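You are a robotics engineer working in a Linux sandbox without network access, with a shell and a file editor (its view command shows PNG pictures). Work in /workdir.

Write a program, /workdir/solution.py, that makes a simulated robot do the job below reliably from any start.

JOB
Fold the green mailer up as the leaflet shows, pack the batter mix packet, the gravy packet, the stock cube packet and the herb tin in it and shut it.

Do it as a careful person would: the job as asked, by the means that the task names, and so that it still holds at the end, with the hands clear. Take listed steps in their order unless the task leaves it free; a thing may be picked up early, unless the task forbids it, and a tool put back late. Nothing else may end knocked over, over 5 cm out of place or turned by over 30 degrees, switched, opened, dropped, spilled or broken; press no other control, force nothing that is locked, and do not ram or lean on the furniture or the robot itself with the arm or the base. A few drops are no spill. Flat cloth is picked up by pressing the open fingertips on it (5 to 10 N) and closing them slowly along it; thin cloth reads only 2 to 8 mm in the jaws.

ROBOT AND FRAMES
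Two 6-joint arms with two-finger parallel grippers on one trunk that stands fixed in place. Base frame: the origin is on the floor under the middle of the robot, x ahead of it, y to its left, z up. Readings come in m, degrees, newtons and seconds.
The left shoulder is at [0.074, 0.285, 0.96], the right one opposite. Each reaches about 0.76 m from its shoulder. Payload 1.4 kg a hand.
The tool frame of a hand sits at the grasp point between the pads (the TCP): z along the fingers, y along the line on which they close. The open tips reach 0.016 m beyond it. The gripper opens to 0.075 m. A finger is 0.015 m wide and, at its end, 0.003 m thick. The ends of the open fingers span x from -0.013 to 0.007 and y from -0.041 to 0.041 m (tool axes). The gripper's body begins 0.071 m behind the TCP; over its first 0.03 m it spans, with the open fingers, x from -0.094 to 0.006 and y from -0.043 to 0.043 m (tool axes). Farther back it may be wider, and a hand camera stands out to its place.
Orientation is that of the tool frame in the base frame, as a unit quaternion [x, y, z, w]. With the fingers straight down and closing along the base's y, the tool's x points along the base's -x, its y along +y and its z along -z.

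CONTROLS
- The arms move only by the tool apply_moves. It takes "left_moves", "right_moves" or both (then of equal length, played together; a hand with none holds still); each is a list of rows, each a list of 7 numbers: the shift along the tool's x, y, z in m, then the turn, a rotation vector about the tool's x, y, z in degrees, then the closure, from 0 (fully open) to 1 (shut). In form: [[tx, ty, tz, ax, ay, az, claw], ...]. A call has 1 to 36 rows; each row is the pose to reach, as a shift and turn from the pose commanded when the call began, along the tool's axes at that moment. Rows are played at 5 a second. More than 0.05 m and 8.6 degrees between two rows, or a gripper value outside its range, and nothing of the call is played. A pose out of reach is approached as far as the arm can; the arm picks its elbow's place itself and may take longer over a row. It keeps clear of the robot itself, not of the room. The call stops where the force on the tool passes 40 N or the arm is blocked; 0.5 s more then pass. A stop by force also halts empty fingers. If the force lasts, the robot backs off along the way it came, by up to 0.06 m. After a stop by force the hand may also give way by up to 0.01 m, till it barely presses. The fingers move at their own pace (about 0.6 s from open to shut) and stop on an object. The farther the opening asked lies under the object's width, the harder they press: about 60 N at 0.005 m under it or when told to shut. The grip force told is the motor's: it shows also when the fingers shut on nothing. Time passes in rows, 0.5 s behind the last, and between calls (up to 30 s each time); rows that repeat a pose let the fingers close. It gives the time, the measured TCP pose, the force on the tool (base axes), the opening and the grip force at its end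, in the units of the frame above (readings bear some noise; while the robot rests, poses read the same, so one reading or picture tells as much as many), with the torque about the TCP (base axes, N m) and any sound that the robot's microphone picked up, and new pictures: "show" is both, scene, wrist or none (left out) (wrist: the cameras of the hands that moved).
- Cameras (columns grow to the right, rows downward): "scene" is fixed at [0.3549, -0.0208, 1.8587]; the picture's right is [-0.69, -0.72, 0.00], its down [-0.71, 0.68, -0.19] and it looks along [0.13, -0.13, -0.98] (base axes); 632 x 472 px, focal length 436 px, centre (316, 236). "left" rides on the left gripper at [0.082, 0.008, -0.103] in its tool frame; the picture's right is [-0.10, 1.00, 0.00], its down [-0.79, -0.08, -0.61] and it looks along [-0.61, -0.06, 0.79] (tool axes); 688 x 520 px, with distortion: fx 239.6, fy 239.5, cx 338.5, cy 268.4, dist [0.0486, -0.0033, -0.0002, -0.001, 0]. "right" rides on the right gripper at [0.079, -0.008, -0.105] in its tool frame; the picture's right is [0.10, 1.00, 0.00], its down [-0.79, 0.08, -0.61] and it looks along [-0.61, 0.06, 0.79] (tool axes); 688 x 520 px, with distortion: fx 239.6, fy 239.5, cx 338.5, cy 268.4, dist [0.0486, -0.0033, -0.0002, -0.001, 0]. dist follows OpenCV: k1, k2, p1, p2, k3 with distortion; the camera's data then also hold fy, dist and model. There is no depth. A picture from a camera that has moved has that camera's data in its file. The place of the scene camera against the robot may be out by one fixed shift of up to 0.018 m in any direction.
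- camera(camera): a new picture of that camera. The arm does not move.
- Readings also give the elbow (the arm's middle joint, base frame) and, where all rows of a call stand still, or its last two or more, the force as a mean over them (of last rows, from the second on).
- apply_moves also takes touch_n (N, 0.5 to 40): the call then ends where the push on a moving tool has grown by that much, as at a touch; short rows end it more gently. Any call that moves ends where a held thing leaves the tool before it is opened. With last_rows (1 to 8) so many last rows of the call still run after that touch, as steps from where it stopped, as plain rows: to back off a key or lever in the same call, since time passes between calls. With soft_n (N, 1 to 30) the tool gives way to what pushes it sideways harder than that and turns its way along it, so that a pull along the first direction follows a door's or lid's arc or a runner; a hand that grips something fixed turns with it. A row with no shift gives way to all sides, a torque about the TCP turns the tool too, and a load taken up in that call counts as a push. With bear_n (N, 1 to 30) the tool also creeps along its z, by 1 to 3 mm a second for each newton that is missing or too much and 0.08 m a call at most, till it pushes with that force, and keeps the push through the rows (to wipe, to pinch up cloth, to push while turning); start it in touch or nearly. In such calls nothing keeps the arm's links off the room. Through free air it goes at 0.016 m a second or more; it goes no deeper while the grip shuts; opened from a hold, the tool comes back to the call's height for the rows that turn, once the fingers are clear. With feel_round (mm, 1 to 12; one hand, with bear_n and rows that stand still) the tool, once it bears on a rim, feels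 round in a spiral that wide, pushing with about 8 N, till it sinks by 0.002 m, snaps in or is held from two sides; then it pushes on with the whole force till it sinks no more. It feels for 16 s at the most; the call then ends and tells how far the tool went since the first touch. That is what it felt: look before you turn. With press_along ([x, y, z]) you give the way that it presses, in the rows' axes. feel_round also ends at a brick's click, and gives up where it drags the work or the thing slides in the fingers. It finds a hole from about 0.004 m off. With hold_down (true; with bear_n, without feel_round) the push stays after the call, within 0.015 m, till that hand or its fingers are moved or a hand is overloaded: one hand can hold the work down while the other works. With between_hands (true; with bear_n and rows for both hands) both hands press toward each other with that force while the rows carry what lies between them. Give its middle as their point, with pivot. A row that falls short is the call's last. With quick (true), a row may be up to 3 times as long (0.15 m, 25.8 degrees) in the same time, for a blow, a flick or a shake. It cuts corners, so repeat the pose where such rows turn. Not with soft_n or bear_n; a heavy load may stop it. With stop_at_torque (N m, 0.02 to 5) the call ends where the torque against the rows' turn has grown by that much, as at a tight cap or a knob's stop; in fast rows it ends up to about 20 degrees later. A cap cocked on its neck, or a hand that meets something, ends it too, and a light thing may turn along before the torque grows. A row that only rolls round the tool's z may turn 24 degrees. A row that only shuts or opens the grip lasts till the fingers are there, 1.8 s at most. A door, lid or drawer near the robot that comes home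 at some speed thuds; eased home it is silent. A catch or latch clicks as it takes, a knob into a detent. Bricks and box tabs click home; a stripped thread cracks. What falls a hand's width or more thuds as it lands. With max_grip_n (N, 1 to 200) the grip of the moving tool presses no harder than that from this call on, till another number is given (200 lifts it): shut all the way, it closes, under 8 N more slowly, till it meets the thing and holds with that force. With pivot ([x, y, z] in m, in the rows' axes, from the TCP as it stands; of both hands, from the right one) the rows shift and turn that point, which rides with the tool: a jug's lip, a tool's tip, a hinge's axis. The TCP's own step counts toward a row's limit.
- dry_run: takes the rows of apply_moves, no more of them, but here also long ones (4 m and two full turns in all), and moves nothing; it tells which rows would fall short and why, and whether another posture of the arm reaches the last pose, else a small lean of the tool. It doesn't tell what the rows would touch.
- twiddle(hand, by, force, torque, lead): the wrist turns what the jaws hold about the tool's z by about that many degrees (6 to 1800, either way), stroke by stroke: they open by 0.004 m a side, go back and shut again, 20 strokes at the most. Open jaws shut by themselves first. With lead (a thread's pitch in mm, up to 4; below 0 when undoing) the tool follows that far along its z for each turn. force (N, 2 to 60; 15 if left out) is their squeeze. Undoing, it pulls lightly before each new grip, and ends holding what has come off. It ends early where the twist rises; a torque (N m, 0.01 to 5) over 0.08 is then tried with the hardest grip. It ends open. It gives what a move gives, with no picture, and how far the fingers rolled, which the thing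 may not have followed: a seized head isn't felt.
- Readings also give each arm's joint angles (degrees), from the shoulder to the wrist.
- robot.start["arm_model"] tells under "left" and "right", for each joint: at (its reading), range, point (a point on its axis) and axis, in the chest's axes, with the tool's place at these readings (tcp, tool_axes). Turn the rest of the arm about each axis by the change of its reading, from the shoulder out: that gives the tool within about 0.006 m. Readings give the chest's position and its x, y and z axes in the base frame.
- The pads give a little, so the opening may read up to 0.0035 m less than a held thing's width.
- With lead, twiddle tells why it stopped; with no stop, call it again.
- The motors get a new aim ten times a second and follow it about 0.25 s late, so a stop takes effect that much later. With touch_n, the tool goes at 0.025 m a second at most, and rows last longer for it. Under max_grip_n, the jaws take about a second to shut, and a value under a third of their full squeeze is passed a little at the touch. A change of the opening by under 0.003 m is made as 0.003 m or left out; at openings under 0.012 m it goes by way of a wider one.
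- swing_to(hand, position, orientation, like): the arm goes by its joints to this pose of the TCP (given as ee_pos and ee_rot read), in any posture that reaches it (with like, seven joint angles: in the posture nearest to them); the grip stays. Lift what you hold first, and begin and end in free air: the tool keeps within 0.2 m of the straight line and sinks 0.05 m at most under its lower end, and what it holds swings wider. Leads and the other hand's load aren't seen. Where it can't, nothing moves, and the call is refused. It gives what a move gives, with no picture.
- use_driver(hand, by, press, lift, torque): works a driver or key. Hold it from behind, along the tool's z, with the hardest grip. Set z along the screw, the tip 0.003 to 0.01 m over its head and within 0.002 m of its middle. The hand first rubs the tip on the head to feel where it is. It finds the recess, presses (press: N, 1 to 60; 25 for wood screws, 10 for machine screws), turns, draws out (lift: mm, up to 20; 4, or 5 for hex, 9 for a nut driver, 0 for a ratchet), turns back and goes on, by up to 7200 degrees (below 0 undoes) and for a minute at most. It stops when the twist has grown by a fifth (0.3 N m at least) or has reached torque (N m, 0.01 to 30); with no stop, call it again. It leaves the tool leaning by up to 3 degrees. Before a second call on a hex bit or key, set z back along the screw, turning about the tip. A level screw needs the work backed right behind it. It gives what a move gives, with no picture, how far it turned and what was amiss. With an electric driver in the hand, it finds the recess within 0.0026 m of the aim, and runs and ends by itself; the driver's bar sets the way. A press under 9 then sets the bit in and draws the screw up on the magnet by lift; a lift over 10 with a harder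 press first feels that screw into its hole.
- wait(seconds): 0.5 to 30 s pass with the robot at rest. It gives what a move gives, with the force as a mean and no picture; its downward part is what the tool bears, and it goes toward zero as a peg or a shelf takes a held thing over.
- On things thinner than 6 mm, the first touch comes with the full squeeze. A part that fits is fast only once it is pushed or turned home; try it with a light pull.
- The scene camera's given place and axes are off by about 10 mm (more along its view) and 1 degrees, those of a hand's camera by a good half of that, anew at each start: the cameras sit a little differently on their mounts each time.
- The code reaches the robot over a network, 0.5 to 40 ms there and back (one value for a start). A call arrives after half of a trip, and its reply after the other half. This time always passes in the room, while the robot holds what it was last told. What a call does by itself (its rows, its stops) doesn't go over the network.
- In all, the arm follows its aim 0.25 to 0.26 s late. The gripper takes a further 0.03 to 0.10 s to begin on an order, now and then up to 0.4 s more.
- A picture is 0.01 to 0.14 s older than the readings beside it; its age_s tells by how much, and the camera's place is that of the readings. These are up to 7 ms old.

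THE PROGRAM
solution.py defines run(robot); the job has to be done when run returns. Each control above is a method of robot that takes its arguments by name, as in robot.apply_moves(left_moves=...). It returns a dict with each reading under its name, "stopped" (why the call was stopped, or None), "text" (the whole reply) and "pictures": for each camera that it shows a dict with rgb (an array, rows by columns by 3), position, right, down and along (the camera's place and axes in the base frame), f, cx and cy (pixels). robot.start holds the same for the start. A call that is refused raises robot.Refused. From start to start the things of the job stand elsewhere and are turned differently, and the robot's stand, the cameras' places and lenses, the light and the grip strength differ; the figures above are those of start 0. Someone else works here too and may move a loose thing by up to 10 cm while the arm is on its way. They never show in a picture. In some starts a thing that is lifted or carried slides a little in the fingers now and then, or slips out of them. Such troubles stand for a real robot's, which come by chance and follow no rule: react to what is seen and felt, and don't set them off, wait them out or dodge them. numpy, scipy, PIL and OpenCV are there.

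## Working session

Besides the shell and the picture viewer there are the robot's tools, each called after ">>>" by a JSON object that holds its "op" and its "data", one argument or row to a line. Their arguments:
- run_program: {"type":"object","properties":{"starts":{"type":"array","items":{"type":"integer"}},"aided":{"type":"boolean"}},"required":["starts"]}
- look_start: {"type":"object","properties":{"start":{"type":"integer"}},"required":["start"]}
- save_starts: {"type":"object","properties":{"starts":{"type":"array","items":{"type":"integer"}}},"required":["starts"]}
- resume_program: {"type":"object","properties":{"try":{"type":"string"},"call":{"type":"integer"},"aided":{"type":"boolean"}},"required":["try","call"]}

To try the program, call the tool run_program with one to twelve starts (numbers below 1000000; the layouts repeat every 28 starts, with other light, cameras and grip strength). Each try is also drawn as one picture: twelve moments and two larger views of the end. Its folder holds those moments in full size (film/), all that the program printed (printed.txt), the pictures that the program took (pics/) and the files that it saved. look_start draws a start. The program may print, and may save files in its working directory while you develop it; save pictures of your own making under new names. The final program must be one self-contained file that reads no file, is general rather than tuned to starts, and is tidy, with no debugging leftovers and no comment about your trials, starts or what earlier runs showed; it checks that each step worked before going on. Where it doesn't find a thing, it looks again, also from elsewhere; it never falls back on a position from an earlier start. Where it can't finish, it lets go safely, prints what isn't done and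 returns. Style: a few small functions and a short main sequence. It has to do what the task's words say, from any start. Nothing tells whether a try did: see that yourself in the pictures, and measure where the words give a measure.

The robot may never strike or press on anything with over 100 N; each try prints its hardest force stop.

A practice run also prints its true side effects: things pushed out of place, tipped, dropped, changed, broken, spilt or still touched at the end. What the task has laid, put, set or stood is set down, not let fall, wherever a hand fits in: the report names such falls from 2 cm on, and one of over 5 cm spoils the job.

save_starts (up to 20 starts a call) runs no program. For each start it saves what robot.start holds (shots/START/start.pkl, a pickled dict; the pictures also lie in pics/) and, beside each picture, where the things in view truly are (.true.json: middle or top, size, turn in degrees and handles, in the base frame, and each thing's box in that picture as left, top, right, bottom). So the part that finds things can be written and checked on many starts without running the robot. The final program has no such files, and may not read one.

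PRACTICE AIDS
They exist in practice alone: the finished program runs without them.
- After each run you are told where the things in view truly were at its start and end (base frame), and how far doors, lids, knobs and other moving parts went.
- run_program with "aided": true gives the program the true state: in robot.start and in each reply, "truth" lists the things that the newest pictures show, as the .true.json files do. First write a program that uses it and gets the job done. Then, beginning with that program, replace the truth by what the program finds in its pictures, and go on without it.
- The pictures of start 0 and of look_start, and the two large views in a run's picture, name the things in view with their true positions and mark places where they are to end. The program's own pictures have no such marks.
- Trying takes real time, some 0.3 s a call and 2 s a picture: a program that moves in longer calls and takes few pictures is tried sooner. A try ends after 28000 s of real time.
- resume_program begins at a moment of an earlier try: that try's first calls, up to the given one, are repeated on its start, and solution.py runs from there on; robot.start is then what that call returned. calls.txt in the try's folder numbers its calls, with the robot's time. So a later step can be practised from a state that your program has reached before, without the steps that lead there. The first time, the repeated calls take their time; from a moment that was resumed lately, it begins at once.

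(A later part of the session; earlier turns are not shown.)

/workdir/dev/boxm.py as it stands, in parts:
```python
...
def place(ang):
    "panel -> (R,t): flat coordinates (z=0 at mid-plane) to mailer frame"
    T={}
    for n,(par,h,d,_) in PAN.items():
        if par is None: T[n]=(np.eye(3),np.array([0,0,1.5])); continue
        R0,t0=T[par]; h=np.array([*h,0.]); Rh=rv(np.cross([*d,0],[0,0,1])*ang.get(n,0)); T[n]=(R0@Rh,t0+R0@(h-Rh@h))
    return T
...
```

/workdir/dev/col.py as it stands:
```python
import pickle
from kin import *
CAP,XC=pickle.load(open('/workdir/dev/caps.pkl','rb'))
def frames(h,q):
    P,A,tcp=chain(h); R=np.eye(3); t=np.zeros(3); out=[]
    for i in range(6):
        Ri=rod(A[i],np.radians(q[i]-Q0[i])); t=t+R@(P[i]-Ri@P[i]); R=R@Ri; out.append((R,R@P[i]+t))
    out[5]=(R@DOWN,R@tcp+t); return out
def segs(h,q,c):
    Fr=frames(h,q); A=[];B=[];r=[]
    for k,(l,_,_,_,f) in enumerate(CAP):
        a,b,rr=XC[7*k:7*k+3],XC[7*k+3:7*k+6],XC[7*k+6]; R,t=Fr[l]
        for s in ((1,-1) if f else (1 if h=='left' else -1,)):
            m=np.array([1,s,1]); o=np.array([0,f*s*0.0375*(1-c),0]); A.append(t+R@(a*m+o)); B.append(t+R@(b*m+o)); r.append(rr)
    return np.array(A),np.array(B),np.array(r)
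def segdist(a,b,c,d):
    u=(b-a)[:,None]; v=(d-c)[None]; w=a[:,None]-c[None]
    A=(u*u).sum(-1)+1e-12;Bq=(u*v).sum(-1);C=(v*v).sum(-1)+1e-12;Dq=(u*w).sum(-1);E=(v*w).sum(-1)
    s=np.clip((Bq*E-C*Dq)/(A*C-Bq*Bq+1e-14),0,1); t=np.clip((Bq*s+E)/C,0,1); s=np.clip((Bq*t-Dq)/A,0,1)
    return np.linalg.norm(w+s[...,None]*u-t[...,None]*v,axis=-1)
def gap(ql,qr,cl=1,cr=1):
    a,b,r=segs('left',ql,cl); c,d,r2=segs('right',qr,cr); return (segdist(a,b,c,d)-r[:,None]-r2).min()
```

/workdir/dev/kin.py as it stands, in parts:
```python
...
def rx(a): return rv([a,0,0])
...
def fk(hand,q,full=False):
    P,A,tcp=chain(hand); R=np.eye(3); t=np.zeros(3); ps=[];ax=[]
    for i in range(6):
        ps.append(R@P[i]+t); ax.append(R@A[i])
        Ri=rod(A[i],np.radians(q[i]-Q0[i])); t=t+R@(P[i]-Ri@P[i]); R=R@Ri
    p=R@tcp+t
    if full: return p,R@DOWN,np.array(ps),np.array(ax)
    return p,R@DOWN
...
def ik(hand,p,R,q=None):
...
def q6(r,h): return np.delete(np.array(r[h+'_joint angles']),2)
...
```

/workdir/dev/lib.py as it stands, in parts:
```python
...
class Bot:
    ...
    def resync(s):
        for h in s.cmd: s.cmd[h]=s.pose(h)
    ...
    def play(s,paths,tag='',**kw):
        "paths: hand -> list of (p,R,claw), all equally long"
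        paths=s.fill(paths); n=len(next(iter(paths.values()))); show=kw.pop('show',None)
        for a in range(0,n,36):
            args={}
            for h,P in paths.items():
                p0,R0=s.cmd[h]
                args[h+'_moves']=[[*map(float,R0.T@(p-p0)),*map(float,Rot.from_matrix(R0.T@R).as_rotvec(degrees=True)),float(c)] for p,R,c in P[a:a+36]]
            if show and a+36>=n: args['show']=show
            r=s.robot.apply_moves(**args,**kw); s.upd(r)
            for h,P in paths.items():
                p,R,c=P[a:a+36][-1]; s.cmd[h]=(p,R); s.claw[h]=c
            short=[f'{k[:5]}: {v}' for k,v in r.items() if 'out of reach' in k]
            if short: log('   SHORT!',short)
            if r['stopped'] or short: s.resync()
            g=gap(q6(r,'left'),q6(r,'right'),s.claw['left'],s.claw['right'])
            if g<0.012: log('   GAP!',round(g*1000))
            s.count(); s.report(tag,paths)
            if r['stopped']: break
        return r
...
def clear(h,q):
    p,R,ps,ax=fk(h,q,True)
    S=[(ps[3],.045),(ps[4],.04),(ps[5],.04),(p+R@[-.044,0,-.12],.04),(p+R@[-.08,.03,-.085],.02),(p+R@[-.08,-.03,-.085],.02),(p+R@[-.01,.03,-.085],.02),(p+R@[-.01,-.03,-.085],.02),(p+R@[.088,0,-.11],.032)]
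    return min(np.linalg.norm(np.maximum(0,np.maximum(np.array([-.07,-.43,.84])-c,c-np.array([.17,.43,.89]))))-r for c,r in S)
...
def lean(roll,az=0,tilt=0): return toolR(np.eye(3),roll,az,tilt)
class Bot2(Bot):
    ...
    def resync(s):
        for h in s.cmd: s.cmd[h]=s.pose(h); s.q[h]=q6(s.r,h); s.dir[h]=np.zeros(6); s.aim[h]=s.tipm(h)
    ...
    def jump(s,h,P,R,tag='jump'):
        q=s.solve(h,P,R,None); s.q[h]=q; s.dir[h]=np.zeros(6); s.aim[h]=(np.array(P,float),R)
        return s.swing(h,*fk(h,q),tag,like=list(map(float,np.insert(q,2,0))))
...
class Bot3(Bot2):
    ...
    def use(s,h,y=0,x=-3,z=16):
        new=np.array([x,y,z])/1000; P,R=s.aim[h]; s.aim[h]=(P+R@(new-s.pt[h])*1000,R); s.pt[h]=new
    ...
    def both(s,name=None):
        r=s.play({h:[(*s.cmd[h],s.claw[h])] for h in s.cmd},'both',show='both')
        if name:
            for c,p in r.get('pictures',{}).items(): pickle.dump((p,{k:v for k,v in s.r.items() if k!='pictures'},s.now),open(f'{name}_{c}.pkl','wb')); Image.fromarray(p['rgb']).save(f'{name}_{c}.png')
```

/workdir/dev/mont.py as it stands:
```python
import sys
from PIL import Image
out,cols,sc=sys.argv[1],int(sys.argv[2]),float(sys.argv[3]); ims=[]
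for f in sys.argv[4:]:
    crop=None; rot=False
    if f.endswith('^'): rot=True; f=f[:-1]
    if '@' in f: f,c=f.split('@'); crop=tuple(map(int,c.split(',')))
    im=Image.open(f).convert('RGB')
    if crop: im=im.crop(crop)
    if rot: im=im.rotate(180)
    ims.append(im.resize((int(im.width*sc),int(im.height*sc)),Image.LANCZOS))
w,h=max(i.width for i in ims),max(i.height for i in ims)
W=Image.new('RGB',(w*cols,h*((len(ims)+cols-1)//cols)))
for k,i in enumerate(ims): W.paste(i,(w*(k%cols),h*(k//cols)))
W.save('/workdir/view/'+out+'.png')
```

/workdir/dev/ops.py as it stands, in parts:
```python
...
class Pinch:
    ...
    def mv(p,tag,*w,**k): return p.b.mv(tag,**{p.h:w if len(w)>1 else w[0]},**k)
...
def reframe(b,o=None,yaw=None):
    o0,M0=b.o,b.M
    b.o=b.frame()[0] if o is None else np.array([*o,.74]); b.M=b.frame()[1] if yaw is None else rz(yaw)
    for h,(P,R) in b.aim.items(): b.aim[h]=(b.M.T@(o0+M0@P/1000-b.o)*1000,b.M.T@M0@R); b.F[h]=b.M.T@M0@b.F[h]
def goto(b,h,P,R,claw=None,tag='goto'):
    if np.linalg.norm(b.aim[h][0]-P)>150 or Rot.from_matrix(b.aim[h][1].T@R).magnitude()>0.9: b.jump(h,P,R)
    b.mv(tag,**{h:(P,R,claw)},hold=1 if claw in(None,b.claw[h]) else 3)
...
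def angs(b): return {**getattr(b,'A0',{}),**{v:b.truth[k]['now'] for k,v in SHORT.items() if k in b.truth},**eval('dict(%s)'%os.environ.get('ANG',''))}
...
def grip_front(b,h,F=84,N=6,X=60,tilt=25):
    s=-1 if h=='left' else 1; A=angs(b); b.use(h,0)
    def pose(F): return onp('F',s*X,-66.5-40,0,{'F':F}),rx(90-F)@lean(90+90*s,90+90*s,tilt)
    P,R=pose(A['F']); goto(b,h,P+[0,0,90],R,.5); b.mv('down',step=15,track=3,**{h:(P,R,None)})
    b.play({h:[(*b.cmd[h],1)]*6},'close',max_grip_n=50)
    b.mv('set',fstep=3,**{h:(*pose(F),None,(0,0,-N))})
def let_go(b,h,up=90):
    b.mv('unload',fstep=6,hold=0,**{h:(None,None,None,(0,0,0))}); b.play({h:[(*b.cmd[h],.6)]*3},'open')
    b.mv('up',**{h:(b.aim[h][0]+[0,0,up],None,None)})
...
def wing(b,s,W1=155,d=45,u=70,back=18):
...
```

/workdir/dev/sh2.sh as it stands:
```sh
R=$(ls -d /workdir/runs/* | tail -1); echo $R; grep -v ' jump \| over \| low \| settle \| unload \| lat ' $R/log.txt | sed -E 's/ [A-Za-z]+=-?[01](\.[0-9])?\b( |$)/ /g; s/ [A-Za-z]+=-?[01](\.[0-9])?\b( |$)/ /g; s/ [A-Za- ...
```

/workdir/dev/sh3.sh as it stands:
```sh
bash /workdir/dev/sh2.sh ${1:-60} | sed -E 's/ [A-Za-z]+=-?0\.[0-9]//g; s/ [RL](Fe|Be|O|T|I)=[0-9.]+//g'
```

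```bash
cd /workdir; python3 - <<'EOF'
import pickle,sys
sys.path.insert(0,'dev')
from kin import *
for n in (488,489,490,491,492):
    r=pickle.load(open(f'runs/081_start21/st/r{n}.pkl','rb')); s=pickle.load(open(f'runs/081_start21/st/{n}.pkl','rb'))
    print(n,r['right_joint angles'],r['right_ee_pos'],s['cmd']['right'][0],ik('right',*s['cmd']['right'],q6(r,'right'))[0].round(1))
    if n==489: print(r['text'][:1800])
EOF
grep -n '^ *48[89]\|^ *490' runs/081_start21/calls.txt | cut -c1-600
```

```text
488 [51.1, 32.5, 0.0, 111.8, 3.6, 67.3, -32.4] [0.3081, 0.0753, 0.7988] [0.2756 0.017  0.7433] [ 50.8  37.3 114.6  11.4  70.3 -33. ]
489 [51.0, 32.3, 0.0, 111.7, 3.1, 67.1, -32.5] [0.3105, 0.0775, 0.802] [0.3062 0.067  0.7882] [ 50.8  33.5 112.    4.5  67.6 -33. ]
clock: 708.0
left_ee_pos: [0.3762, 0.3232, 0.9065]
left_ee_rot: [-0.282, 0.909, -0.291, 0.1]
left_contact_force: [1.8, -0.5, 0.2]
left_ft_torque: [0.02, -0.01, -0.01]
left_finger_gap: 0.0
left_gripper_force: 39.4
left_joint angles: [-23.3, 12.8, 0.0, 114.8, 43.2, 55.2, 14.1]
left_elbow: [0.1321, 0.3311, 1.217]
right_ee_pos: [0.3105, 0.0775, 0.802]
right_ee_rot: [0.668, -0.664, -0.233, -0.244]
right_contact_force: [-1.7, -2.4, 7.9]
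right_ft_torque: [-0.11, 0.04, -0.1]
right_finger_gap: 0.0026
right_gripper_force: 51.2
right_joint angles: [51.0, 32.3, 0.0, 111.7, 3.1, 67.1, -32.5]
right_elbow: [0.1611, -0.1751, 1.1829]
right joints allow a turn about the tool's z of: [160.0, -80.0]
chest position: [-0.0001, -0.0002, 0.9602]
chest axes: [[1.0, 0.0, 0.0001], [0.0, 1.0, 0.0001], [-0.0001, -0.0001, 1.0]]
490 [51.1, 32.1, 0.0, 111.6, 3.1, 67.1, -32.4] [0.3104, 0.0789, 0.803] [0.3104 0.0789 0.803 ] [ 51.1  32.2 111.5   3.1  67.1 -32.4]
491 [50.8, 20.9, 0.0, 110.4, 15.6, 67.0, -32.6] [0.3022, 0.0652, 0.872] [0.3118 0.0806 0.9032] [ 51.1  21.1 102.8  21.8  67.2 -32.5]
492 [22.4, 15.7, 0.0, 119.7, 24.5, 53.4, 28.8] [0.3274, -0.0644, 0.8858] [ 0.3292 -0.0517  0.9101] [ 23.7  14.6 115.6  28.8  52.8  31.7]
488:488 706.6 s apply_moves
489:489 708.0 s apply_moves
490:490 709.8 s apply_moves
```

```bash
cd /workdir; python3 - <<'EOF'
import pickle,sys
sys.path.insert(0,'dev')
from lib import *
r=pickle.load(open(f'runs/081_start21/st/r489.pkl','rb')); print([k for k in r.keys()])
r=pickle.load(open(f'runs/081_start21/st/r490.pkl','rb')); print([l for l in r['text'].split('\n') if not l.startswith(('left','right_','chest'))])
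s=pickle.load(open(f'runs/081_start21/st/489.pkl','rb')); q=ik('right',*s['cmd']['right'],q6(r,'right'))[0]; print(q,clear('right',q))
s=pickle.load(open(f'runs/081_start21/st/488.pkl','rb')); q=ik('right',*s['cmd']['right'],q6(r,'right'))[0]; print(q,clear('right',q), fk('right',q,True)[2])
EOF
grep -n 'PLAT\|SHORT' runs/081_start21/log.txt; sed -n '/#488/,/#491/p' runs/081_start21/log.txt | cut -c1-150; rm -f log.txt
```

```text
['stopped', 'text', 'clock', 'left_ee_pos', 'left_ee_rot', 'left_contact_force', 'left_ft_torque', 'left_finger_gap', 'left_gripper_force', 'left_joint angles', 'left_elbow', 'right_ee_pos', 'right_ee_rot', 'right_contact_force', 'right_ft_torque', 'right_finger_gap', 'right_gripper_force', 'right_joint angles', 'right_elbow', "right joints allow a turn about the tool's z of", 'chest position', 'chest axes', 'truth']
['clock: 709.8', "right hand out of reach, approached as far as the arm can: row 1 (row 1: the arm can't take that pose from this posture; short by 0.0 m and 4.0 degrees)", "right joints allow a turn about the tool's z of: [150.0, -80.0]"]
[ 50.7869  33.5299 112.043    4.5016  67.5621 -33.0412] 0.08658127002989034
[ 50.787   37.265  114.5679  11.3993  70.3429 -33.0155] 0.0650604069846635 [[ 0.06   -0.3     0.9191]
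 [ 0.0726 -0.2845  0.96  ]
 [ 0.1737 -0.1606  1.1701]
 [ 0.2803 -0.0301  0.9824]
 [ 0.3177  0.0158  0.923 ]
 [ 0.2906  0.0014  0.8798]]
17:   SHORT! ["right: row 1 (row 1: the arm can't take that pose from this posture; short by 0.0 m and 4.0 degrees)"]
#488 both | l(-158 2.4 152.7) e(1 -2 -3) r(-1 0 0) F(-1 2 -1) g0 | r(74 -66.7 41.1) e(-4 0 0) r(0 1 0) F(-1 -1 15) g3 | M(3 4 2 y-0 t0) F=89.3 LW=83.9
#489 unload | r(72 -64.2 44.4) e(-6 2 3) r(0 2 0) F(2 -2 8) g3 | M(3 4 2 y-0 t0) F=89.3 LW=83.9 LFe=89.6 RBe=89.6 LO=89.6 RO=89.6 LT=81.1 RT=81.6 LI=9
   SHORT! ["right: row 1 (row 1: the arm can't take that pose from this posture; short by 0.0 m and 4.0 degrees)"]
#490 open | r(70 -64.3 45.4) e(0 0 0) r(0 0 0) F(0 0 -1) g30 | M(3 4 1 y-0 t0) F=89.3 LW=83.9 LFe=89.6 RBe=89.6 LO=89.6 RO=89.6 LT=81.1 RT=81.6 LI=98.
#491 up | r(84 -72.5 115.9) e(14 -8 -20) r(0 0 0) F(0 0 -1) g30 | M(7 2 1 y1 t0) F=89.3 LW=83.9 RBe=89.6 LO=89.6 RO=89.6 LT=81.1 RT=81.6 LI=98.2 RI=97
```

```bash
cd /workdir; grep '#49[12] \|#50[01] \|#514\|#466' runs/081_start21/log.txt | cut -c1-90; python3 - <<'EOF'
import pickle,sys,glob,re
sys.path.insert(0,'dev')
from kin import *
a=pickle.load(open('runs/081_start21/st/489.pkl','rb'));b=pickle.load(open('runs/081_start21/st/490.pkl','rb'))
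print(a['M'].T@Rot.from_matrix(a['cmd']['right'][1]@b['cmd']['right'][1].T).as_rotvec(degrees=True))
EOF
grep -h 'SHORT' runs/*/log.txt | sed -E 's/[0-9]+(\.[0-9]+)?/N/g; s/(N, )+N/N/g' | sort | uniq -c | sort -rn | cut -c1-260 | head
```

```text
#466 goto | r(80 -66.4 126.2) e(2 0 -5) r(-1 -1 0) F(-1 2 0) g37 | M(0 0 1 y-0 t0) F=90 LW
#491 up | r(84 -72.5 115.9) e(14 -8 -20) r(0 0 0) F(0 0 -1) g30 | M(7 2 1 y1 t0) F=89.3 LW
#492  | r(215 -45.3 130.7) e(15 -5 -19) r(1 0 0) F(-1 2 1) g0 | M(7 2 1 y1 t0) LW=83.9 LFe
#500 goto | r(205 22.9 133.0) e(15 -10 -23) r(0 0 0) F(0 -2 0) g0 | M(-5 2 2 y-1 t0) F=89.
#501 pre | r(149 80.6 114.2) e(14 -12 -21) r(-1 0 1) F(2 -3 0) g0 | M(-5 2 2 y-1 t0) F=89.
#514 back | r(175 -0.2 140.3) e(16 -4 -16) r(0 0 -1) F(-1 2 0) g0 | M(-6 2 2 y-1 t0) F=89.
[-1.3538 -2.7423 -0.0729]
     15    SHORT! ["right: row N (row N: the arm would meet the robot's body; short by N m and N degrees)"]
      1    SHORT! ['left : row N (row N: joint N at its end (N is at the shoulder); short by N m and N degrees)']
      1    SHORT! ["right: row N (row N: the arm can't take that pose from this posture; short by N m and N degrees)"]
```

```bash
cd /workdir; python3 - <<'EOF'
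import pickle,sys,glob,re
sys.path.insert(0,'dev')
from kin import *
Q={'left':[],'right':[]}
for f in glob.glob('runs/*/st/r*.pkl'):
    try: r=pickle.load(open(f,'rb'))
    except Exception: continue
    for h in Q: Q[h].append(np.r_[q6(r,h),r[h+'_finger_gap']*1000])
for h in Q:
    q=np.unique(np.round(Q[h]),axis=0); print(h,len(q),q.min(0),q.max(0)); print(q[q[:,3]<8][::8][:14])
EOF
```

```text
left 1688 [-36. -13.  33. -41.  13. -94.   0.] [ 53.  84. 155.  89. 146. 117.  75.]
[[-23.  55.  95.   1.  31.  36.  75.]
 [-22.  57.  95.  -3.  31.  39.  75.]
 [-22.  61.  85.   6.  31.  37.  75.]
 [-18.  59.  93.  -7.  32.  44.  75.]
 [-16.  59.  92.  -9.  34.  46.  75.]
 [-14.  55.  87.   6.  33.  40.  75.]
 [-14.  58.  92.  -9.  36.  49.  75.]
 [-13.  25. 137.  -6.  65.  42.   0.]
 [ -4.  11. 138.   2.  74.   0.  66.]
 [ -2.  14. 140.   2.  75.  -0.  65.]
 [  1.  21. 147. -24.  86.  69.   0.]
 [  4.  16. 142.  -2.  86.   5.  56.]
 [  5.  34. 133.   2.  51.  15.   0.]
 [  6.  18. 139. -11.  94.   6.  34.]]
right 991 [-47.  -4.  20. -35.  30. -64.   0.] [ 68.  87. 158.  85. 124. 109.  75.]
[[  0.  34. 131.  -5.  32.  22.  75.]
 [  1.  38. 132. -11.  32.  24.  75.]
 [  3.  36. 131. -10.  34.  25.  75.]
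 [ 12.  28. 125.   4.  48.  30.  75.]
 [ 16.  10. 137.  -6.  53.  20.   0.]
 [ 17.  38. 124.   0.  46.  13.   0.]
 [ 19.  10. 158. -26.  59.  45.   0.]
 [ 21.  43. 111.  -5.  58.  48.   0.]
 [ 24.  36. 122. -12.  62.  54.   0.]
 [ 30.  16. 134. -16.  65.  32.   0.]
 [ 32.  39. 110.  -1.  63.  50.   0.]
 [ 34.  37. 120.   1.  63.  31.   0.]
 [ 35.  10. 137.  -2.  75.  56.  10.]
 [ 36.  16. 126.   6.  86.  33.   0.]]
```

```bash
cd /workdir; python3 - <<'EOF'
s=open('dev/lib.py').read()
s=s.replace("if r['stopped'] or short: s.resync()","if r['stopped']: s.resync()")
open('dev/lib.py','w').write(s)
EOF
cat >> dev/ops.py <<'EOF'
RB=lean(170,60,18); RA=lean(90,180,28)
def tk(L,T,f=0,t=42,X=-35,off=-4):
    R,p=place({'B':89.5,'Lid':L,'Tuck':T})['Tuck']; return (R@[X,260.7+t,off]+p,RB,1,f*R[:,2])
def ld(L,f=0,r=50,X=55,off=-3):
    R,p=place({'B':89.5,'Lid':L})['Lid']; return (R@[X,131+r,off]+p,RA,1,f*R[:,2])
def close_lid(b):
    h='left'; b.use(h,0); P=tk(-7,0)[0]
    goto(b,h,(-150,20,270),RB,1); b.mv('pre',step=20,track=3,left=[(P+[-30,0,35],None,None),tk(-7,0)])
    for A in((0,8,16),(24,30)): b.mv(f'lid{A[-1]}',step=14,track=2,hold=0,left=[tk(a,2) for a in A])
    b.mv('unload',fstep=6,hold=3,right=(None,None,None,(0,0,0))); b.play({'right':[(*b.cmd['right'],.6)]*3},'open')
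    b.mv('up',right=[(b.aim['right'][0]+[25,0,45],None,None),((190,-50,120),lean(120,180,30),1)]); b.both('c0')
    for A in((36,42),(50,58),(66,74),(82,88)): b.mv(f'lid{A[-1]}',step=14,track=2,hold=0,left=[tk(a,2) for a in A])
    b.both('c1')
def tuck_in(b):
    b.mv('over',right=(ld(88)[0]+[20,0,40],RA,1)); b.mv('land',step=8,track=2,cap=1,right=[ld(88),ld(88,5)])
    for W in(((88,15,6,5),(87,30,7,5)),((86,45,6,5),(83,60,5,4)),((76,75,4,3),(67,88,4,2)),((59,96,4,2),),((58,106,4,2),(58,116,4,2))):
        b.mv(f'tuck{W[-1][1]}',step=6,track=2,hold=0,cap=3,left=[tk(L,T,f) for L,T,f,g in W],right=[ld(L,g) for L,T,f,g in W])
    b.both('c2')
    b.mv('enter',step=4,track=2,cap=3,left=[tk(64,114,4),tk(72,108,3,t=34)],right=[ld(64,4),ld(74,6)]); b.both('c3')
    b.mv('off',left=(b.aim['left'][0]+[0,-20,10],None,None,(0,0,0)))
    b.mv('off',left=(b.aim['left'][0]+[-30,0,70],None,None)); b.both('c4')
    b.mv('down',step=4,track=2,right=[ld(82,8),ld(90,8)]); b.both()
EOF
cat > solution.py <<'EOF'
import sys,time; sys.path.insert(0,'/workdir/dev')
from ops import *
@guard
def run(robot):
    b=Bot3(robot,'/workdir/runs/081_start21/st/499.pkl'); reframe(b); b.A0=dict(F=90)
    b.jump('right',(200,-40,150),lean(90,180,40))
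    wing(b,1,160); b.both('w2'); let_go(b,'left'); b.mv(left=((-200,-40,150),lean(150,20,30),1)); reframe(b)
    grip_front(b,'right',F=90,X=70,tilt=35,N=12); reframe(b)
    close_lid(b)
    if angs(b)['Lid']<75: return
    reframe(b); tuck_in(b)
EOF
ANG=Lid=88 python3 dev/mock.py 21 /workdir/runs/081_start21/st/r499.pkl; grep -A1 'IK!\|EXC\|GAP\|PLAT' /tmp/mock/log.txt | cut -c1-150 | head -20
```

```text
mock done 83 calls 89 s
```

>>> {"op": "resume_program", "data": {
  "try": "081_start21",
  "call": 499,
  "aided": true
}}

```text
start 21: the program ran to its end; ended at 790 s after 50 calls; force stops 0; side effects: kit box lid is still touched; kit box flap is still touched; picture: runs/082_start21/film.png
truly, at the start (base frame, m): green mailer middle [0.414, 0.092, 0.741], turned -101.0 degrees; batter mix packet middle [0.533, -0.244, 0.755], turned -33.0 degrees; green mailer inside top [0.418, 0.091, 0.743], turned -101.0 degrees; gravy packet middle [0.489, -0.304, 0.754], turned -38.0 degrees; stock cube packet middle [0.445, -0.363, 0.753], turned -34.0 degrees; herb tin middle [0.401, -0.423, 0.754], turned -39.0 degrees; green mailer right front ear middle [0.291, -0.021, 0.741], turned to -0.0 degrees (shut 90.0, open 0.0); green mailer front wall middle [0.317, 0.112, 0.741], turned to 0.0 degrees (shut 90.0, open 0.0); green mailer right outer wall middle [0.386, -0.046, 0.741], turned to 0.0 degrees (shut 90.0, open 0.0); green mailer right wall top middle [0.378, -0.081, 0.741], turned to 0.0 degrees (shut 90.0, open 0.0); green mailer right inner wall middle [0.371, -0.116, 0.741], turned to 0.0 degrees (shut 90.0, open 0.0); green mailer right back ear middle [0.483, -0.06, 0.741], turned to 0.0 degrees (shut 90.0, open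 0.0); small steel tray middle [0.469, -0.331, 0.746], turned -36.0 degrees; green mailer left front ear middle [0.345, 0.243, 0.741], turned to -0.0 degrees (shut 90.0, open 0.0); green mailer back wall middle [0.511, 0.072, 0.741], turned to -0.0 degrees (shut 90.0, open 0.0); green mailer left outer wall middle [0.442, 0.23, 0.741], turned to 0.0 degrees (shut 90.0, open 0.0)
truly, at the end (base frame, m): green mailer middle [0.29, 0.122, 0.741], turned -35.0 degrees; batter mix packet middle [0.533, -0.244, 0.755], turned -33.0 degrees; green mailer inside top [0.293, 0.125, 0.743], turned -35.0 degrees; gravy packet middle [0.489, -0.304, 0.754], turned -38.0 degrees; stock cube packet middle [0.445, -0.363, 0.753], turned -34.0 degrees; herb tin middle [0.401, -0.423, 0.754], turned -39.0 degrees; green mailer lid middle [0.305, 0.142, 0.857], turned to 37.2 degrees (shut 90.0, open 0.0); green mailer left lid wing middle [0.213, 0.182, 0.843], turned to 87.1 degrees (shut 90.0, open 0.0); green mailer back wall middle [0.328, 0.176, 0.774], turned to 91.2 degrees (shut 90.0, open 0.0); green mailer left wall top middle [0.204, 0.182, 0.807], turned to 82.4 degrees (shut 90.0, open 0.0); green mailer left inner wall middle [0.208, 0.18, 0.775], turned to 96.9 degrees (shut 90.0, open 0.0); green mailer tuck flap middle [0.278, 0.105, 0.937], turned to -27.3 degrees (shut 90.0, open 0.0); green mailer left outer wall middle [0.202, 0.184, 0.774], turned to 89.6 degrees (shut 90.0, open 0.0); green mailer right front ear middle [0.355, 0.031, 0.773], turned to 89.6 degrees (shut 90.0, open 0.0); green mailer right lid wing middle [0.373, 0.069, 0.843], turned to 87.7 degrees (shut 90.0, open 0.0); green mailer right wall top middle [0.376, 0.061, 0.807], turned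 to 81.6 degrees (shut 90.0, open 0.0)
truly, parts that move: green mailer right front ear turns from 90 (shut) to 0 (open) degrees: -0 at the start, -0 to 89.6 on the way, 89.6 at the end; green mailer front wall turns from 90 (shut) to 0 (open) degrees: 0 at the start, 0 to 90.6 on the way, 90 at the end; green mailer right outer wall turns from 90 (shut) to 0 (open) degrees: 0 at the start, 0 to 89.6 on the way, 89.6 at the end; green mailer right wall top turns from 90 (shut) to 0 (open) degrees: 0 at the start, 0 to 81.6 on the way, 81.6 at the end; green mailer right inner wall turns from 90 (shut) to 0 (open) degrees: 0 at the start, 0 to 99 on the way, 97.7 at the end; green mailer right back ear turns from 90 (shut) to 0 (open) degrees: 0 at the start, 0 to 89.6 on the way, 89.6 at the end; green mailer left front ear turns from 90 (shut) to 0 (open) degrees: -0 at the start, -0 to 89.6 on the way, 89.6 at the end; green mailer back wall turns from 90 (shut) to 0 (open) degrees: -0 at the start, -0 to 91.2 on the way, 91.2 at the end
```

```bash
cd /workdir; bash dev/sh3.sh
```

```text
/workdir/runs/082_start21
#501 goto | r(191 32.6 152.4) e(1 0 -3) F(1 -3 0) g0 | M(0 0 2 y-0 t0) F=89.7 B=89.3 LW=83.8  
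#502 pre | r(135 87.9 132.9) e(0 -4 -3) F(1 -3 -1) g0 | M(0 0 2 y-0 t0) F=89.7 LW=83.8  
#505 wing4 | r(144 56.6 136.9) e(4 6 2) F(0 4 0) g0 | M(0 0 3 y-0 t1) F=90.6 LW=83.8 RW=10  
#506 wing6 | r(131 32.3 137.3) e(3 0 3) F(0 3 1) g0 | M(0 0 3 y-0 t1) F=90.6 RW=38  
#508 wing9 | r(99 24.5 132.0) e(4 -2 -6) F(0 3 1) g0 | M(0 0 2 y-0 t1) F=90.3 RW=92.5  
#510 wing11 | r(70 38.9 144.4) e(-2 -5 2) F(4 -3 0) g0 | M(-2 3 2 y2 t0) F=89.5 Lid=-3 RW=124.5  
#512 wing13 | r(51 66.1 139.2) e(-5 -5 0) F(3 -3 0) g0 | M(-2 3 1 y2 t0) F=89.5 Lid=-6.1 RW=162.9  
#513 both | l(-71 -68.6 40.4) e(1 1 -1) F(1 0 11) g2 | r(51 67.7 140.2) e(-5 -4 2) F(2 -4 0) g0 | M(-2 3 1 y2 t0) F=89.5 B=87.6 Lid=-6.1 RW=164.7  
#514 back | r(155 7.0 156.7) e(-2 3 0) F(-1 2 0) g0 | M(-2 3 2 y2 t0) F=89.5 LW=83.8 RW=88  
#515 both | l(-71 -68.6 40.4) e(1 1 -1) F(0 -1 12) g2 | r(155 5.3 156.3) e(-2 1 0) F(-1 2 0) g0 | M(-2 3 2 y2 t0) F=89.5 LW=83.8 RW=88  
#517 open | l(-69 -70.5 40.7) e(3 -1 -1) F(1 -1 0) g30 | M(-2 2 1 y1 t0) F=89.6 LW=83.8 RW=88  
#518 up | l(-70 -72.2 131.6) e(2 -2 0) F(0 0 -1) g30 | M(-2 2 1 y1 t0) F=89.6 LW=83.8 RW=88  
#519  | l(-200 -41.9 148.0) e(0 -2 -2) F(2 0 1) g0 | M(-2 2 1 y1 t0) LW=83.8 RW=88  
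#521 goto | r(71 -67.8 135.3) e(1 -1 4) F(3 -2 -1) g38 | M(0 0 1 y0 t0) F=89.6 LW=83.8 RW=88  
#524 down | r(68 -66.5 42.3) e(-2 0 1) F(0 0 1) g38 | M(0 0 1 y1 t0) F=89.6 B=89.1 LW=83.7 RW=88  
#525 close | r(68 -66.7 41.8) e(-2 0 0) F(0 -1 2) g2 | M(1 1 2 y1 t0) F=89.6 B=89.2 LW=83.7 RW=88  
#526 set | r(71 -69.1 38.3) e(1 -3 -3) F(1 -1 12) g2 | M(1 1 2 y1 t0) F=89.7 B=89.2 LW=83.7 RW=88  
#527 goto | l(-151 18.6 266.4) e(-1 -1 -4) F(0 0 -1) g0 | M(0 0 2 y0 t0) F=89.7 B=89.2 LW=83.7 RW=88  
#531 pre | l(-35 95.3 238.6) e(0 2 3) F(0 0 2) g0 | M(0 0 2 y0 t0) F=89.7 LW=83.7 RW=88  
#534 lid16 | l(-36 26.6 231.8) e(-1 3 0) F(1 4 1) g0 | M(0 0 2 y0 t0) F=89.8 Lid=12.9 Tuck=3.1 LW=83.7 RW=88  
#536 lid30 | l(-39 10.4 228.5) e(-4 26 12) F(-2 7 2) g0 | M(-2 -3 2 y1 t0) F=89.8 Lid=15.3 Tuck=5 LW=83.7 RW=88  
#538 open | r(66 -71.0 41.5) e(-2 -2 0) F(0 0 1) g30 | M(-3 -32 2 y14 t0) F=89.9 Lid=14.3 Tuck=4.2 LW=83.7 RW=87.9  
#539 up | r(194 -52.2 114.5) e(4 -2 -5) F(0 -1 -1) g0 | M(12 -62 2 y38 t0) F=90 Lid=4.5 LW=83.7 RW=87.9  
#540 both | l(-37 -20.2 216.3) e(-2 -5 0) F(0 1 0) g0 | r(194 -52.5 114.5) e(4 -2 -5) F(0 0 -1) g0 | M(12 -62 2 y38 t0) F=90 Lid=4.5 LW=83.7 RW=87.9  
#542 lid42 | l(-34 -60.5 191.0) e(1 -16 -5) F(-1 2 0) g0 | M(25 -87 2 y51 t0) F=90 B=91.2 Lid=5.5 LW=83.7 RW=87.8  
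#544 lid58 | l(-25 -66.1 180.2) e(10 10 20) F(-1 0 10) g0 | M(28 -94 1 y54 t0) F=90 B=91.2 Lid=8 LW=83.7 RW=87.8  
#546 lid74 | l(-50 -101.1 103.8) e(-15 -4 -13) F(-1 1 2) g0 | M(26 -98 2 y53 t0) B=91.2 Lid=23.7 LW=84.6 RW=87.7  
#548 lid88 | l(-33 -89.4 89.6) e(2 15 14) F(-7 -3 20) g0 | M(31 -97 1 y53 t0) B=91.2 Lid=36.2 Tuck=-24.5 LW=87 RW=87.7  
#549 both | l(-31 -88.1 88.8) e(4 16 13) F(-6 -4 18) g0 | r(194 -52.7 114.7) e(4 -3 -5) F(0 0 -1) g0 | M(31 -97 1 y53 t0) B=91.2 Lid=37.2 Tuck=-27.3 LW=87.1 RW=87.7  
```

```bash
cd /workdir; grep -h ' arc\| more\| touch' runs/064_start21/log.txt runs/072_start21/log.txt | sed -E 's/\| r\(.*\| M/ M/; s/ [A-Za-z]+=-?[01]\.[0-9]//g' | cut -c1-170 | head -40
```

```text
#155 touch | l(-26 -126.5 5.5) e(4 3 0) r(1 0 0) F(1 -7 1) g75 | M(0 0 1 y1 t0) F=14.7  
#159 arc45 | l(-29 -110.5 35.2) e(1 2 0) r(0 0 0) F(1 -4 -4) g75 | M(0 3 1 y-0 t0) F=42.3  
#164 arc85 | l(-28 -65.9 59.6) e(-1 5 5) r(1 0 0) F(-1 -5 1) g75 | M(0 3 1 y-0 t0) F=87.9  
#167 arc110 | l(-28 -34.1 53.0) e(2 16 0) r(3 0 0) F(2 -2 3) g75 | M(0 3 1 y-0 t0) F=122.7  
#170 arc139 | l(-29 -23.5 40.8) e(1 3 2) r(1 0 0) F(1 -2 9) g75 | M(0 3 1 y-0 t0) F=140.1 LFe=-10 RFe=-10  
#172 more | l(-29 -18.1 33.3) e(1 3 3) r(1 0 0) F(-1 -4 16) g75 | M(0 3 1 y-1 t0) F=150 LFe=-37.7 RFe=-37.7  
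#211 arc | l(-107 128.8 138.1) e(-2 3 3) r(2 0 0) F(-3 5 -2) g75 | M(0 0 5 y1 t2) F=90.9 Lid=8.5 LW=47.2 RFe=-29.9  
#223 arc | l(-79 49.5 133.1) e(-1 10 13) r(3 -2 1) F(-3 4 4) g0 | M(-3 -4 1 y3 t0) F=90.8 Lid=2.8 LW=25.6 RFe=-29.9  
#233 arc100 | l(-79 48.4 123.1) e(-1 3 2) r(1 0 0) F(-1 3 0) g0 | M(0 -11 2 y8 t0) B=92.4 Lid=2.9 LW=25.7 RFe=-29.9  
#236 arc139 | l(-79 -25.1 81.8) e(-1 -1 0) r(0 0 0) F(-2 2 1) g0 | M(-2 -18 2 y10 t0) Lid=3.4 LW=25.7 RFe=-29.9  
```

```bash
cd /workdir; cat > solution.py <<'EOF'
import sys,time; sys.path.insert(0,'/workdir/dev')
from ops import *
@guard
def run(robot):
    b=Bot3(robot,'/workdir/runs/082_start21/st/531.pkl'); b.A0=dict(F=90)
    for a,f in((8,1),(16,2),(24,3),(30,4),(34,5),(34,6),(34,8)):
        b.mv(f'lid{a}',step=14,track=2,hold=1,left=tk(a,4,f))
        if f==3: b.both('b0')
        if angs(b)['Lid']>26: break
    b.both('b1'); b.mv('back',step=14,fstep=4,left=tk(10,0)); b.both()
EOF
python3 dev/mock.py 21 /workdir/runs/082_start21/st/r531.pkl; grep -A1 'IK!\|EXC\|GAP\|PLAT' /tmp/mock/log.txt | cut -c1-150 | head -20
```

```text
mock done 17 calls 15 s
```

>>> {"op": "resume_program", "data": {
  "try": "082_start21",
  "call": 531,
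  "aided": true
}}

```text
start 21: the program ran to its end; ended at 786 s after 17 calls; force stops 0; side effects: kit box front is still touched; kit box flap is still touched; picture: runs/083_start21/film.png
truly, at the start (base frame, m): green mailer middle [0.414, 0.092, 0.741], turned -101.0 degrees; batter mix packet middle [0.533, -0.244, 0.755], turned -33.0 degrees; green mailer inside top [0.418, 0.091, 0.743], turned -101.0 degrees; gravy packet middle [0.489, -0.304, 0.754], turned -38.0 degrees; stock cube packet middle [0.445, -0.363, 0.753], turned -34.0 degrees; herb tin middle [0.401, -0.423, 0.754], turned -39.0 degrees; green mailer right front ear middle [0.291, -0.021, 0.741], turned to -0.0 degrees (shut 90.0, open 0.0); green mailer front wall middle [0.317, 0.112, 0.741], turned to 0.0 degrees (shut 90.0, open 0.0); green mailer right outer wall middle [0.386, -0.046, 0.741], turned to 0.0 degrees (shut 90.0, open 0.0); green mailer right wall top middle [0.378, -0.081, 0.741], turned to 0.0 degrees (shut 90.0, open 0.0); green mailer right inner wall middle [0.371, -0.116, 0.741], turned to 0.0 degrees (shut 90.0, open 0.0); green mailer right back ear middle [0.483, -0.06, 0.741], turned to 0.0 degrees (shut 90.0, open 0.0); small steel tray middle [0.469, -0.331, 0.746], turned -36.0 degrees; green mailer left front ear middle [0.345, 0.243, 0.741], turned to -0.0 degrees (shut 90.0, open 0.0); green mailer back wall middle [0.511, 0.072, 0.741], turned to -0.0 degrees (shut 90.0, open 0.0); green mailer left outer wall middle [0.442, 0.23, 0.741], turned to 0.0 degrees (shut 90.0, open 0.0)
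truly, at the end (base frame, m): green mailer middle [0.378, 0.16, 0.742], turned -85.0 degrees; batter mix packet middle [0.533, -0.244, 0.755], turned -33.0 degrees; green mailer inside top [0.382, 0.16, 0.744], turned -85.0 degrees; gravy packet middle [0.489, -0.304, 0.754], turned -38.0 degrees; stock cube packet middle [0.445, -0.363, 0.753], turned -34.0 degrees; herb tin middle [0.401, -0.423, 0.754], turned -39.0 degrees; green mailer tuck flap middle [0.419, 0.163, 0.965], turned to 1.8 degrees (shut 90.0, open 0.0); green mailer right inner wall middle [0.387, 0.058, 0.776], turned to 97.7 degrees (shut 90.0, open 0.0); green mailer right wall top middle [0.387, 0.055, 0.808], turned to 81.6 degrees (shut 90.0, open 0.0); green mailer right outer wall middle [0.387, 0.051, 0.775], turned to 89.6 degrees (shut 90.0, open 0.0); green mailer front wall middle [0.312, 0.154, 0.774], turned to 90.0 degrees (shut 90.0, open 0.0); green mailer lid middle [0.433, 0.164, 0.873], turned to 6.2 degrees (shut 90.0, open 0.0); green mailer right lid wing middle [0.418, 0.065, 0.87], turned to 87.9 degrees (shut 90.0, open 0.0); green mailer left lid wing middle [0.401, 0.261, 0.87], turned to 83.7 degrees (shut 90.0, open 0.0); green mailer back wall middle [0.444, 0.165, 0.776], turned to 91.2 degrees (shut 90.0, open 0.0); green mailer left front ear middle [0.332, 0.261, 0.773], turned to 89.6 degrees (shut 90.0, open 0.0)
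truly, parts that move: green mailer right front ear turns from 90 (shut) to 0 (open) degrees: -0 at the start, -0 to -0 on the way, -0 at the end; green mailer front wall turns from 90 (shut) to 0 (open) degrees: 0 at the start, 0 to 90.6 on the way, 90 at the end; green mailer right outer wall turns from 90 (shut) to 0 (open) degrees: 0 at the start, 0 to 89.6 on the way, 89.6 at the end; green mailer right wall top turns from 90 (shut) to 0 (open) degrees: 0 at the start, 0 to 81.6 on the way, 81.6 at the end; green mailer right inner wall turns from 90 (shut) to 0 (open) degrees: 0 at the start, 0 to 97.7 on the way, 97.7 at the end; green mailer right back ear turns from 90 (shut) to 0 (open) degrees: 0 at the start, 0 to 89.6 on the way, 89.6 at the end; green mailer left front ear turns from 90 (shut) to 0 (open) degrees: -0 at the start, -0 to 89.6 on the way, 89.6 at the end; green mailer back wall turns from 90 (shut) to 0 (open) degrees: -0 at the start, -0 to 91.2 on the way, 91.2 at the end
```

```bash
cd /workdir; bash dev/sh3.sh; R=$(ls -d runs/* | tail -1); python3 dev/mont.py a 3 0.8 $R/b0_scene.png $R/b0_left.png^ $R/b0_right.png^
```

```text
/workdir/runs/083_start21
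#534 lid8 | l(-36 46.1 235.5) e(-1 0 -1) F(0 3 1) g0 | M(0 0 2 y0 t0) F=89.7 B=90.6 Lid=8.3 LW=83.7 RW=88  
#536 lid16 | l(-36 19.2 229.3) e(-1 -3 -3) F(-2 3 1) g0 | M(0 0 2 y0 t0) F=89.8 B=91.2 Lid=14.9 Tuck=3.8 LW=83.7 RW=88  
#538 lid24 | l(-38 13.5 228.3) e(-3 14 4) F(-2 6 2) g0 | M(-1 -1 2 y0 t0) F=89.8 B=91.2 Lid=15.5 Tuck=4.2 LW=83.7 RW=88  
#539 both | l(-38 13.5 228.3) e(-3 14 4) F(-2 6 2) g0 | r(69 -71.8 38.4) e(1 -3 -3) F(2 1 18) g2 | M(-1 -1 2 y0 t0) F=89.8 B=91.2 Lid=15.5 Tuck=4.3 LW=83.7 RW=88  
#541 lid30 | l(-42 2.5 226.7) e(-7 19 11) F(-5 11 5) g0 | M(-4 -7 2 y3 t0) F=89.8 B=91.2 Lid=15.5 Tuck=6.7 LW=83.7 RW=88  
#542 lid34 | l(-44 -2.3 224.6) e(-9 25 15) F(-9 12 9) g0 | M(-5 -10 1 y4 t0) F=89.1 B=91.2 Lid=15.6 Tuck=9 LW=83.7 RW=87.9  
#543 lid34 | l(-44 -4.1 222.2) e(-9 23 12) F(-8 12 11) g0 | M(-5 -10 2 y4 t0) F=89 B=91.2 Lid=15.6 Tuck=9.1 LW=83.7 RW=87.9  
#545 lid34 | l(-45 -4.7 221.5) e(-10 22 12) F(-9 12 13) g0 | M(-5 -10 1 y4 t0) F=89 B=91.2 Lid=15.6 Tuck=9.1 LW=83.7 RW=87.9  
#546 both | l(-45 -4.7 221.5) e(-10 22 12) F(-8 12 13) g0 | r(69 -74.5 38.3) e(1 -6 -3) F(1 2 23) g3 | M(-5 -10 1 y4 t0) F=89 B=91.2 Lid=15.6 Tuck=9.2 LW=83.7 RW=87.9  
#547 back | l(-35 41.9 232.8) e(0 -1 -3) F(0 -2 -1) g0 | M(-4 -8 2 y3 t1) F=90 B=91.2 Lid=6.1 LW=83.7 RW=87.9  
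#548 both | l(-35 41.8 232.8) e(0 -1 -3) F(0 -1 -1) g0 | r(69 -74.2 38.3) e(1 -6 -3) F(1 0 13) g2 | M(-4 -8 2 y3 t1) F=90 B=91.2 Lid=6.2 LW=83.7 RW=87.9  
```

View /workdir/view/a.png

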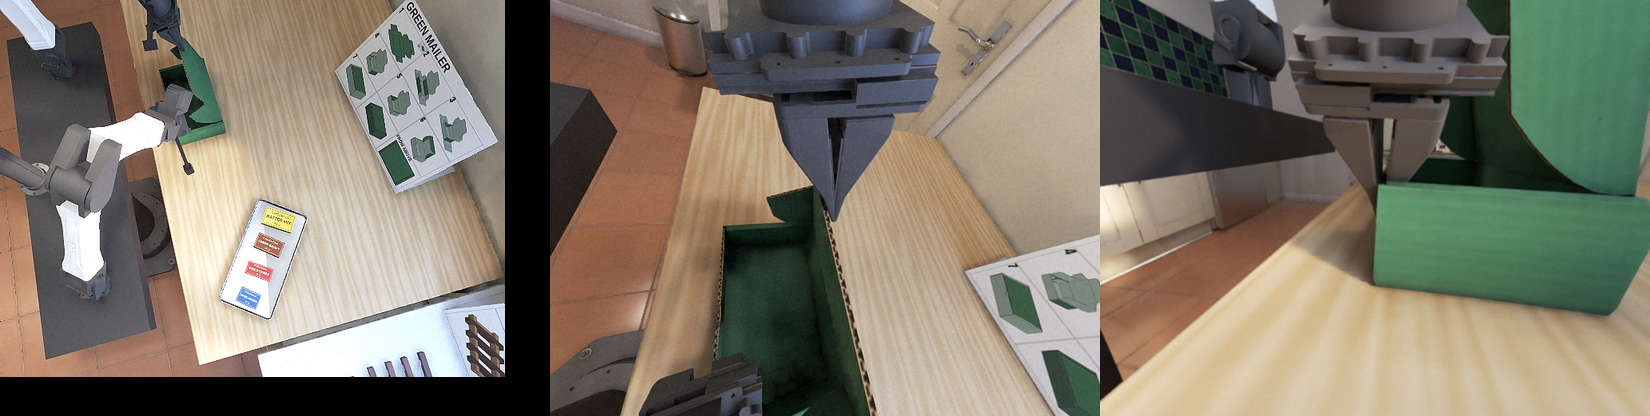

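```bash
cd /workdir; cat >> dev/ops.py <<'EOF'
def lid_grip(b,top=55,X=-35):
    h='left'; b.use(h,0); R0=lean(180,0,20)
    def g(L,c=1,F=(0,0,0)): return (tk(L,0,0,30,X,0)[0],rx(L)@R0,c,F)
    L0=angs(b).get('Lid',0); P,R=g(L0)[:2]
    goto(b,h,P-R[:,2]*55+[-20,0,0],R,.4); b.mv('down',step=12,track=3,left=g(L0,.4))
    b.play({h:[(*b.cmd[h],1)]*6},'close',max_grip_n=30)
    for A in((L0,15,22),(30,38),(46,top)): b.mv(f'lid{A[-1]}',step=12,track=2,hold=0,fstep=3,left=[g(a,1,(0,-np.interp(a,[5,20,45],[0,2,0]),-np.interp(a,[25,50],[7,2.5]))) for a in A])
    b.both('g0'); b.mv('back',step=14,fstep=3,left=[g(45),g(32)]); b.play({h:[(*b.cmd[h],.5)]*3},'open'); P,R=g(32)[:2]
    b.mv('out',left=(P-R[:,2]*55,None,None)); b.both()
def lid_down(b):
    L0=angs(b)['Lid']
    b.mv('pre',left=[(tk(L0-12,0,t=80)[0],RB,1),tk(L0-6,0)])
    for A in((L0+5,42),(50,58),(66,74),(82,88)): b.mv(f'lid{A[-1]}',step=14,track=2,hold=0,left=[tk(a,2) for a in A])
    b.both('c1')
def tuck_in(b):
    b.mv('over',right=(ld(88)[0]+[20,0,40],RA,1)); b.mv('land',step=8,track=2,cap=1,fstep=3,right=[ld(88),ld(88,10)])
    for W in(((88,10,8,11),(88,20,12,11)),((87,30,12,10),(86,45,9,8)),((83,60,7,6),),((76,75,6,5),(67,88,6,4)),((59,96,6,3),),((58,106,6,3),(58,116,6,3))):
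        b.mv(f'tuck{W[-1][1]}',step=6,track=2,hold=0,cap=4,fstep=2.5,left=[tk(L,T,f) for L,T,f,g in W],right=[ld(L,g) for L,T,f,g in W])
    b.both('c2')
    b.mv('enter',step=4,track=2,cap=3,left=[tk(64,114,6),tk(72,108,5,t=34)],right=[ld(64,4),ld(74,6)]); b.both('c3')
    b.mv('off',fstep=3,left=(b.aim['left'][0]+[0,-20,10],None,None,(0,0,0)))
    b.mv('off',left=(b.aim['left'][0]+[-30,0,70],None,None)); b.both('c4')
    b.mv('down',step=4,track=2,right=[ld(82,8),ld(90,8)]); b.both()
EOF
cat > solution.py <<'EOF'
import sys,time; sys.path.insert(0,'/workdir/dev')
from ops import *
@guard
def run(robot):
    b=Bot3(robot,'/workdir/runs/082_start21/st/531.pkl'); b.A0=dict(F=90)
    b.mv(left=(b.aim['left'][0]+[-20,0,45],None,None))
    b.mv('unload',fstep=6,hold=3,right=(None,None,None,(0,0,0))); b.play({'right':[(*b.cmd['right'],.6)]*3},'open')
    b.mv('up',right=[(b.aim['right'][0]+[25,0,45],None,None),((190,-50,120),lean(120,180,30),1)]); b.both(); reframe(b)
    lid_grip(b); reframe(b); lid_down(b)
    if angs(b)['Lid']<75: return
    reframe(b); tuck_in(b)
EOF
sed -i 's/^    if angs(b)\[.Lid.\]<75: return/    if angs(b)["Lid"]<75 and not os.environ.get("ANG"): return/' solution.py
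ANG=Lid=5 python3 dev/mock.py 21 /workdir/runs/082_start21/st/r531.pkl; grep -A1 'IK!\|EXC\|GAP\|PLAT' /tmp/mock/log.txt | cut -c1-150 | head -20
```

```text
mock done 71 calls 72 s
```

>>> {"op": "resume_program", "data": {
  "try": "082_start21",
  "call": 531,
  "aided": true
}}

```text
start 21: the program ran to its end; ended at 848 s after 71 calls; force stops 0; side effects: none; picture: runs/084_start21/film.png
truly, at the start (base frame, m): green mailer middle [0.414, 0.092, 0.741], turned -101.0 degrees; batter mix packet middle [0.533, -0.244, 0.755], turned -33.0 degrees; green mailer inside top [0.418, 0.091, 0.743], turned -101.0 degrees; gravy packet middle [0.489, -0.304, 0.754], turned -38.0 degrees; stock cube packet middle [0.445, -0.363, 0.753], turned -34.0 degrees; herb tin middle [0.401, -0.423, 0.754], turned -39.0 degrees; green mailer right front ear middle [0.291, -0.021, 0.741], turned to -0.0 degrees (shut 90.0, open 0.0); green mailer front wall middle [0.317, 0.112, 0.741], turned to 0.0 degrees (shut 90.0, open 0.0); green mailer right outer wall middle [0.386, -0.046, 0.741], turned to 0.0 degrees (shut 90.0, open 0.0); green mailer right wall top middle [0.378, -0.081, 0.741], turned to 0.0 degrees (shut 90.0, open 0.0); green mailer right inner wall middle [0.371, -0.116, 0.741], turned to 0.0 degrees (shut 90.0, open 0.0); green mailer right back ear middle [0.483, -0.06, 0.741], turned to 0.0 degrees (shut 90.0, open 0.0); small steel tray middle [0.469, -0.331, 0.746], turned -36.0 degrees; green mailer left front ear middle [0.345, 0.243, 0.741], turned to -0.0 degrees (shut 90.0, open 0.0); green mailer back wall middle [0.511, 0.072, 0.741], turned to -0.0 degrees (shut 90.0, open 0.0); green mailer left outer wall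 middle [0.442, 0.23, 0.741], turned to 0.0 degrees (shut 90.0, open 0.0)
truly, at the end (base frame, m): green mailer middle [0.424, 0.224, 0.808], turned -69.0 degrees; batter mix packet middle [0.533, -0.244, 0.755], turned -33.0 degrees; gravy packet middle [0.489, -0.304, 0.754], turned -38.0 degrees; stock cube packet middle [0.445, -0.363, 0.753], turned -34.0 degrees; herb tin middle [0.401, -0.423, 0.754], turned -39.0 degrees; green mailer right wall top middle [0.401, 0.102, 0.808], turned to 81.6 degrees (shut 90.0, open 0.0); green mailer right lid wing middle [0.371, 0.098, 0.809], turned to 88.0 degrees (shut 90.0, open 0.0); green mailer right outer wall middle [0.433, 0.111, 0.808], turned to 89.6 degrees (shut 90.0, open 0.0); green mailer right inner wall middle [0.429, 0.117, 0.808], turned to 97.7 degrees (shut 90.0, open 0.0); green mailer right back ear middle [0.433, 0.115, 0.844], turned to 89.6 degrees (shut 90.0, open 0.0); green mailer lid middle [0.32, 0.184, 0.827], turned to 43.7 degrees (shut 90.0, open 0.0); green mailer back wall middle [0.393, 0.212, 0.874], turned to 91.1 degrees (shut 90.0, open 0.0); green mailer left lid wing middle [0.3, 0.281, 0.809], turned to 87.8 degrees (shut 90.0, open 0.0); green mailer front wall middle [0.394, 0.212, 0.742], turned to 90.1 degrees (shut 90.0, open 0.0); green mailer tuck flap middle [0.258, 0.159, 0.762], turned to -1.3 degrees (shut 90.0, open 0.0); green mailer left outer wall middle [0.354, 0.313, 0.808], turned to 89.6 degrees (shut 90.0, open 0.0)
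truly, parts that move: green mailer right front ear turns from 90 (shut) to 0 (open) degrees: -0 at the start, -0 to -0 on the way, -0 at the end; green mailer front wall turns from 90 (shut) to 0 (open) degrees: 0 at the start, 0 to 90.1 on the way, 90.1 at the end; green mailer right outer wall turns from 90 (shut) to 0 (open) degrees: 0 at the start, 0 to 89.6 on the way, 89.6 at the end; green mailer right wall top turns from 90 (shut) to 0 (open) degrees: 0 at the start, 0 to 81.6 on the way, 81.6 at the end; green mailer right inner wall turns from 90 (shut) to 0 (open) degrees: 0 at the start, 0 to 97.7 on the way, 97.7 at the end; green mailer right back ear turns from 90 (shut) to 0 (open) degrees: 0 at the start, 0 to 89.6 on the way, 89.6 at the end; green mailer left front ear turns from 90 (shut) to 0 (open) degrees: -0 at the start, -0 to -0 on the way, -0 at the end; green mailer back wall turns from 90 (shut) to 0 (open) degrees: -0 at the start, -0 to 91.2 on the way, 91.1 at the end
```

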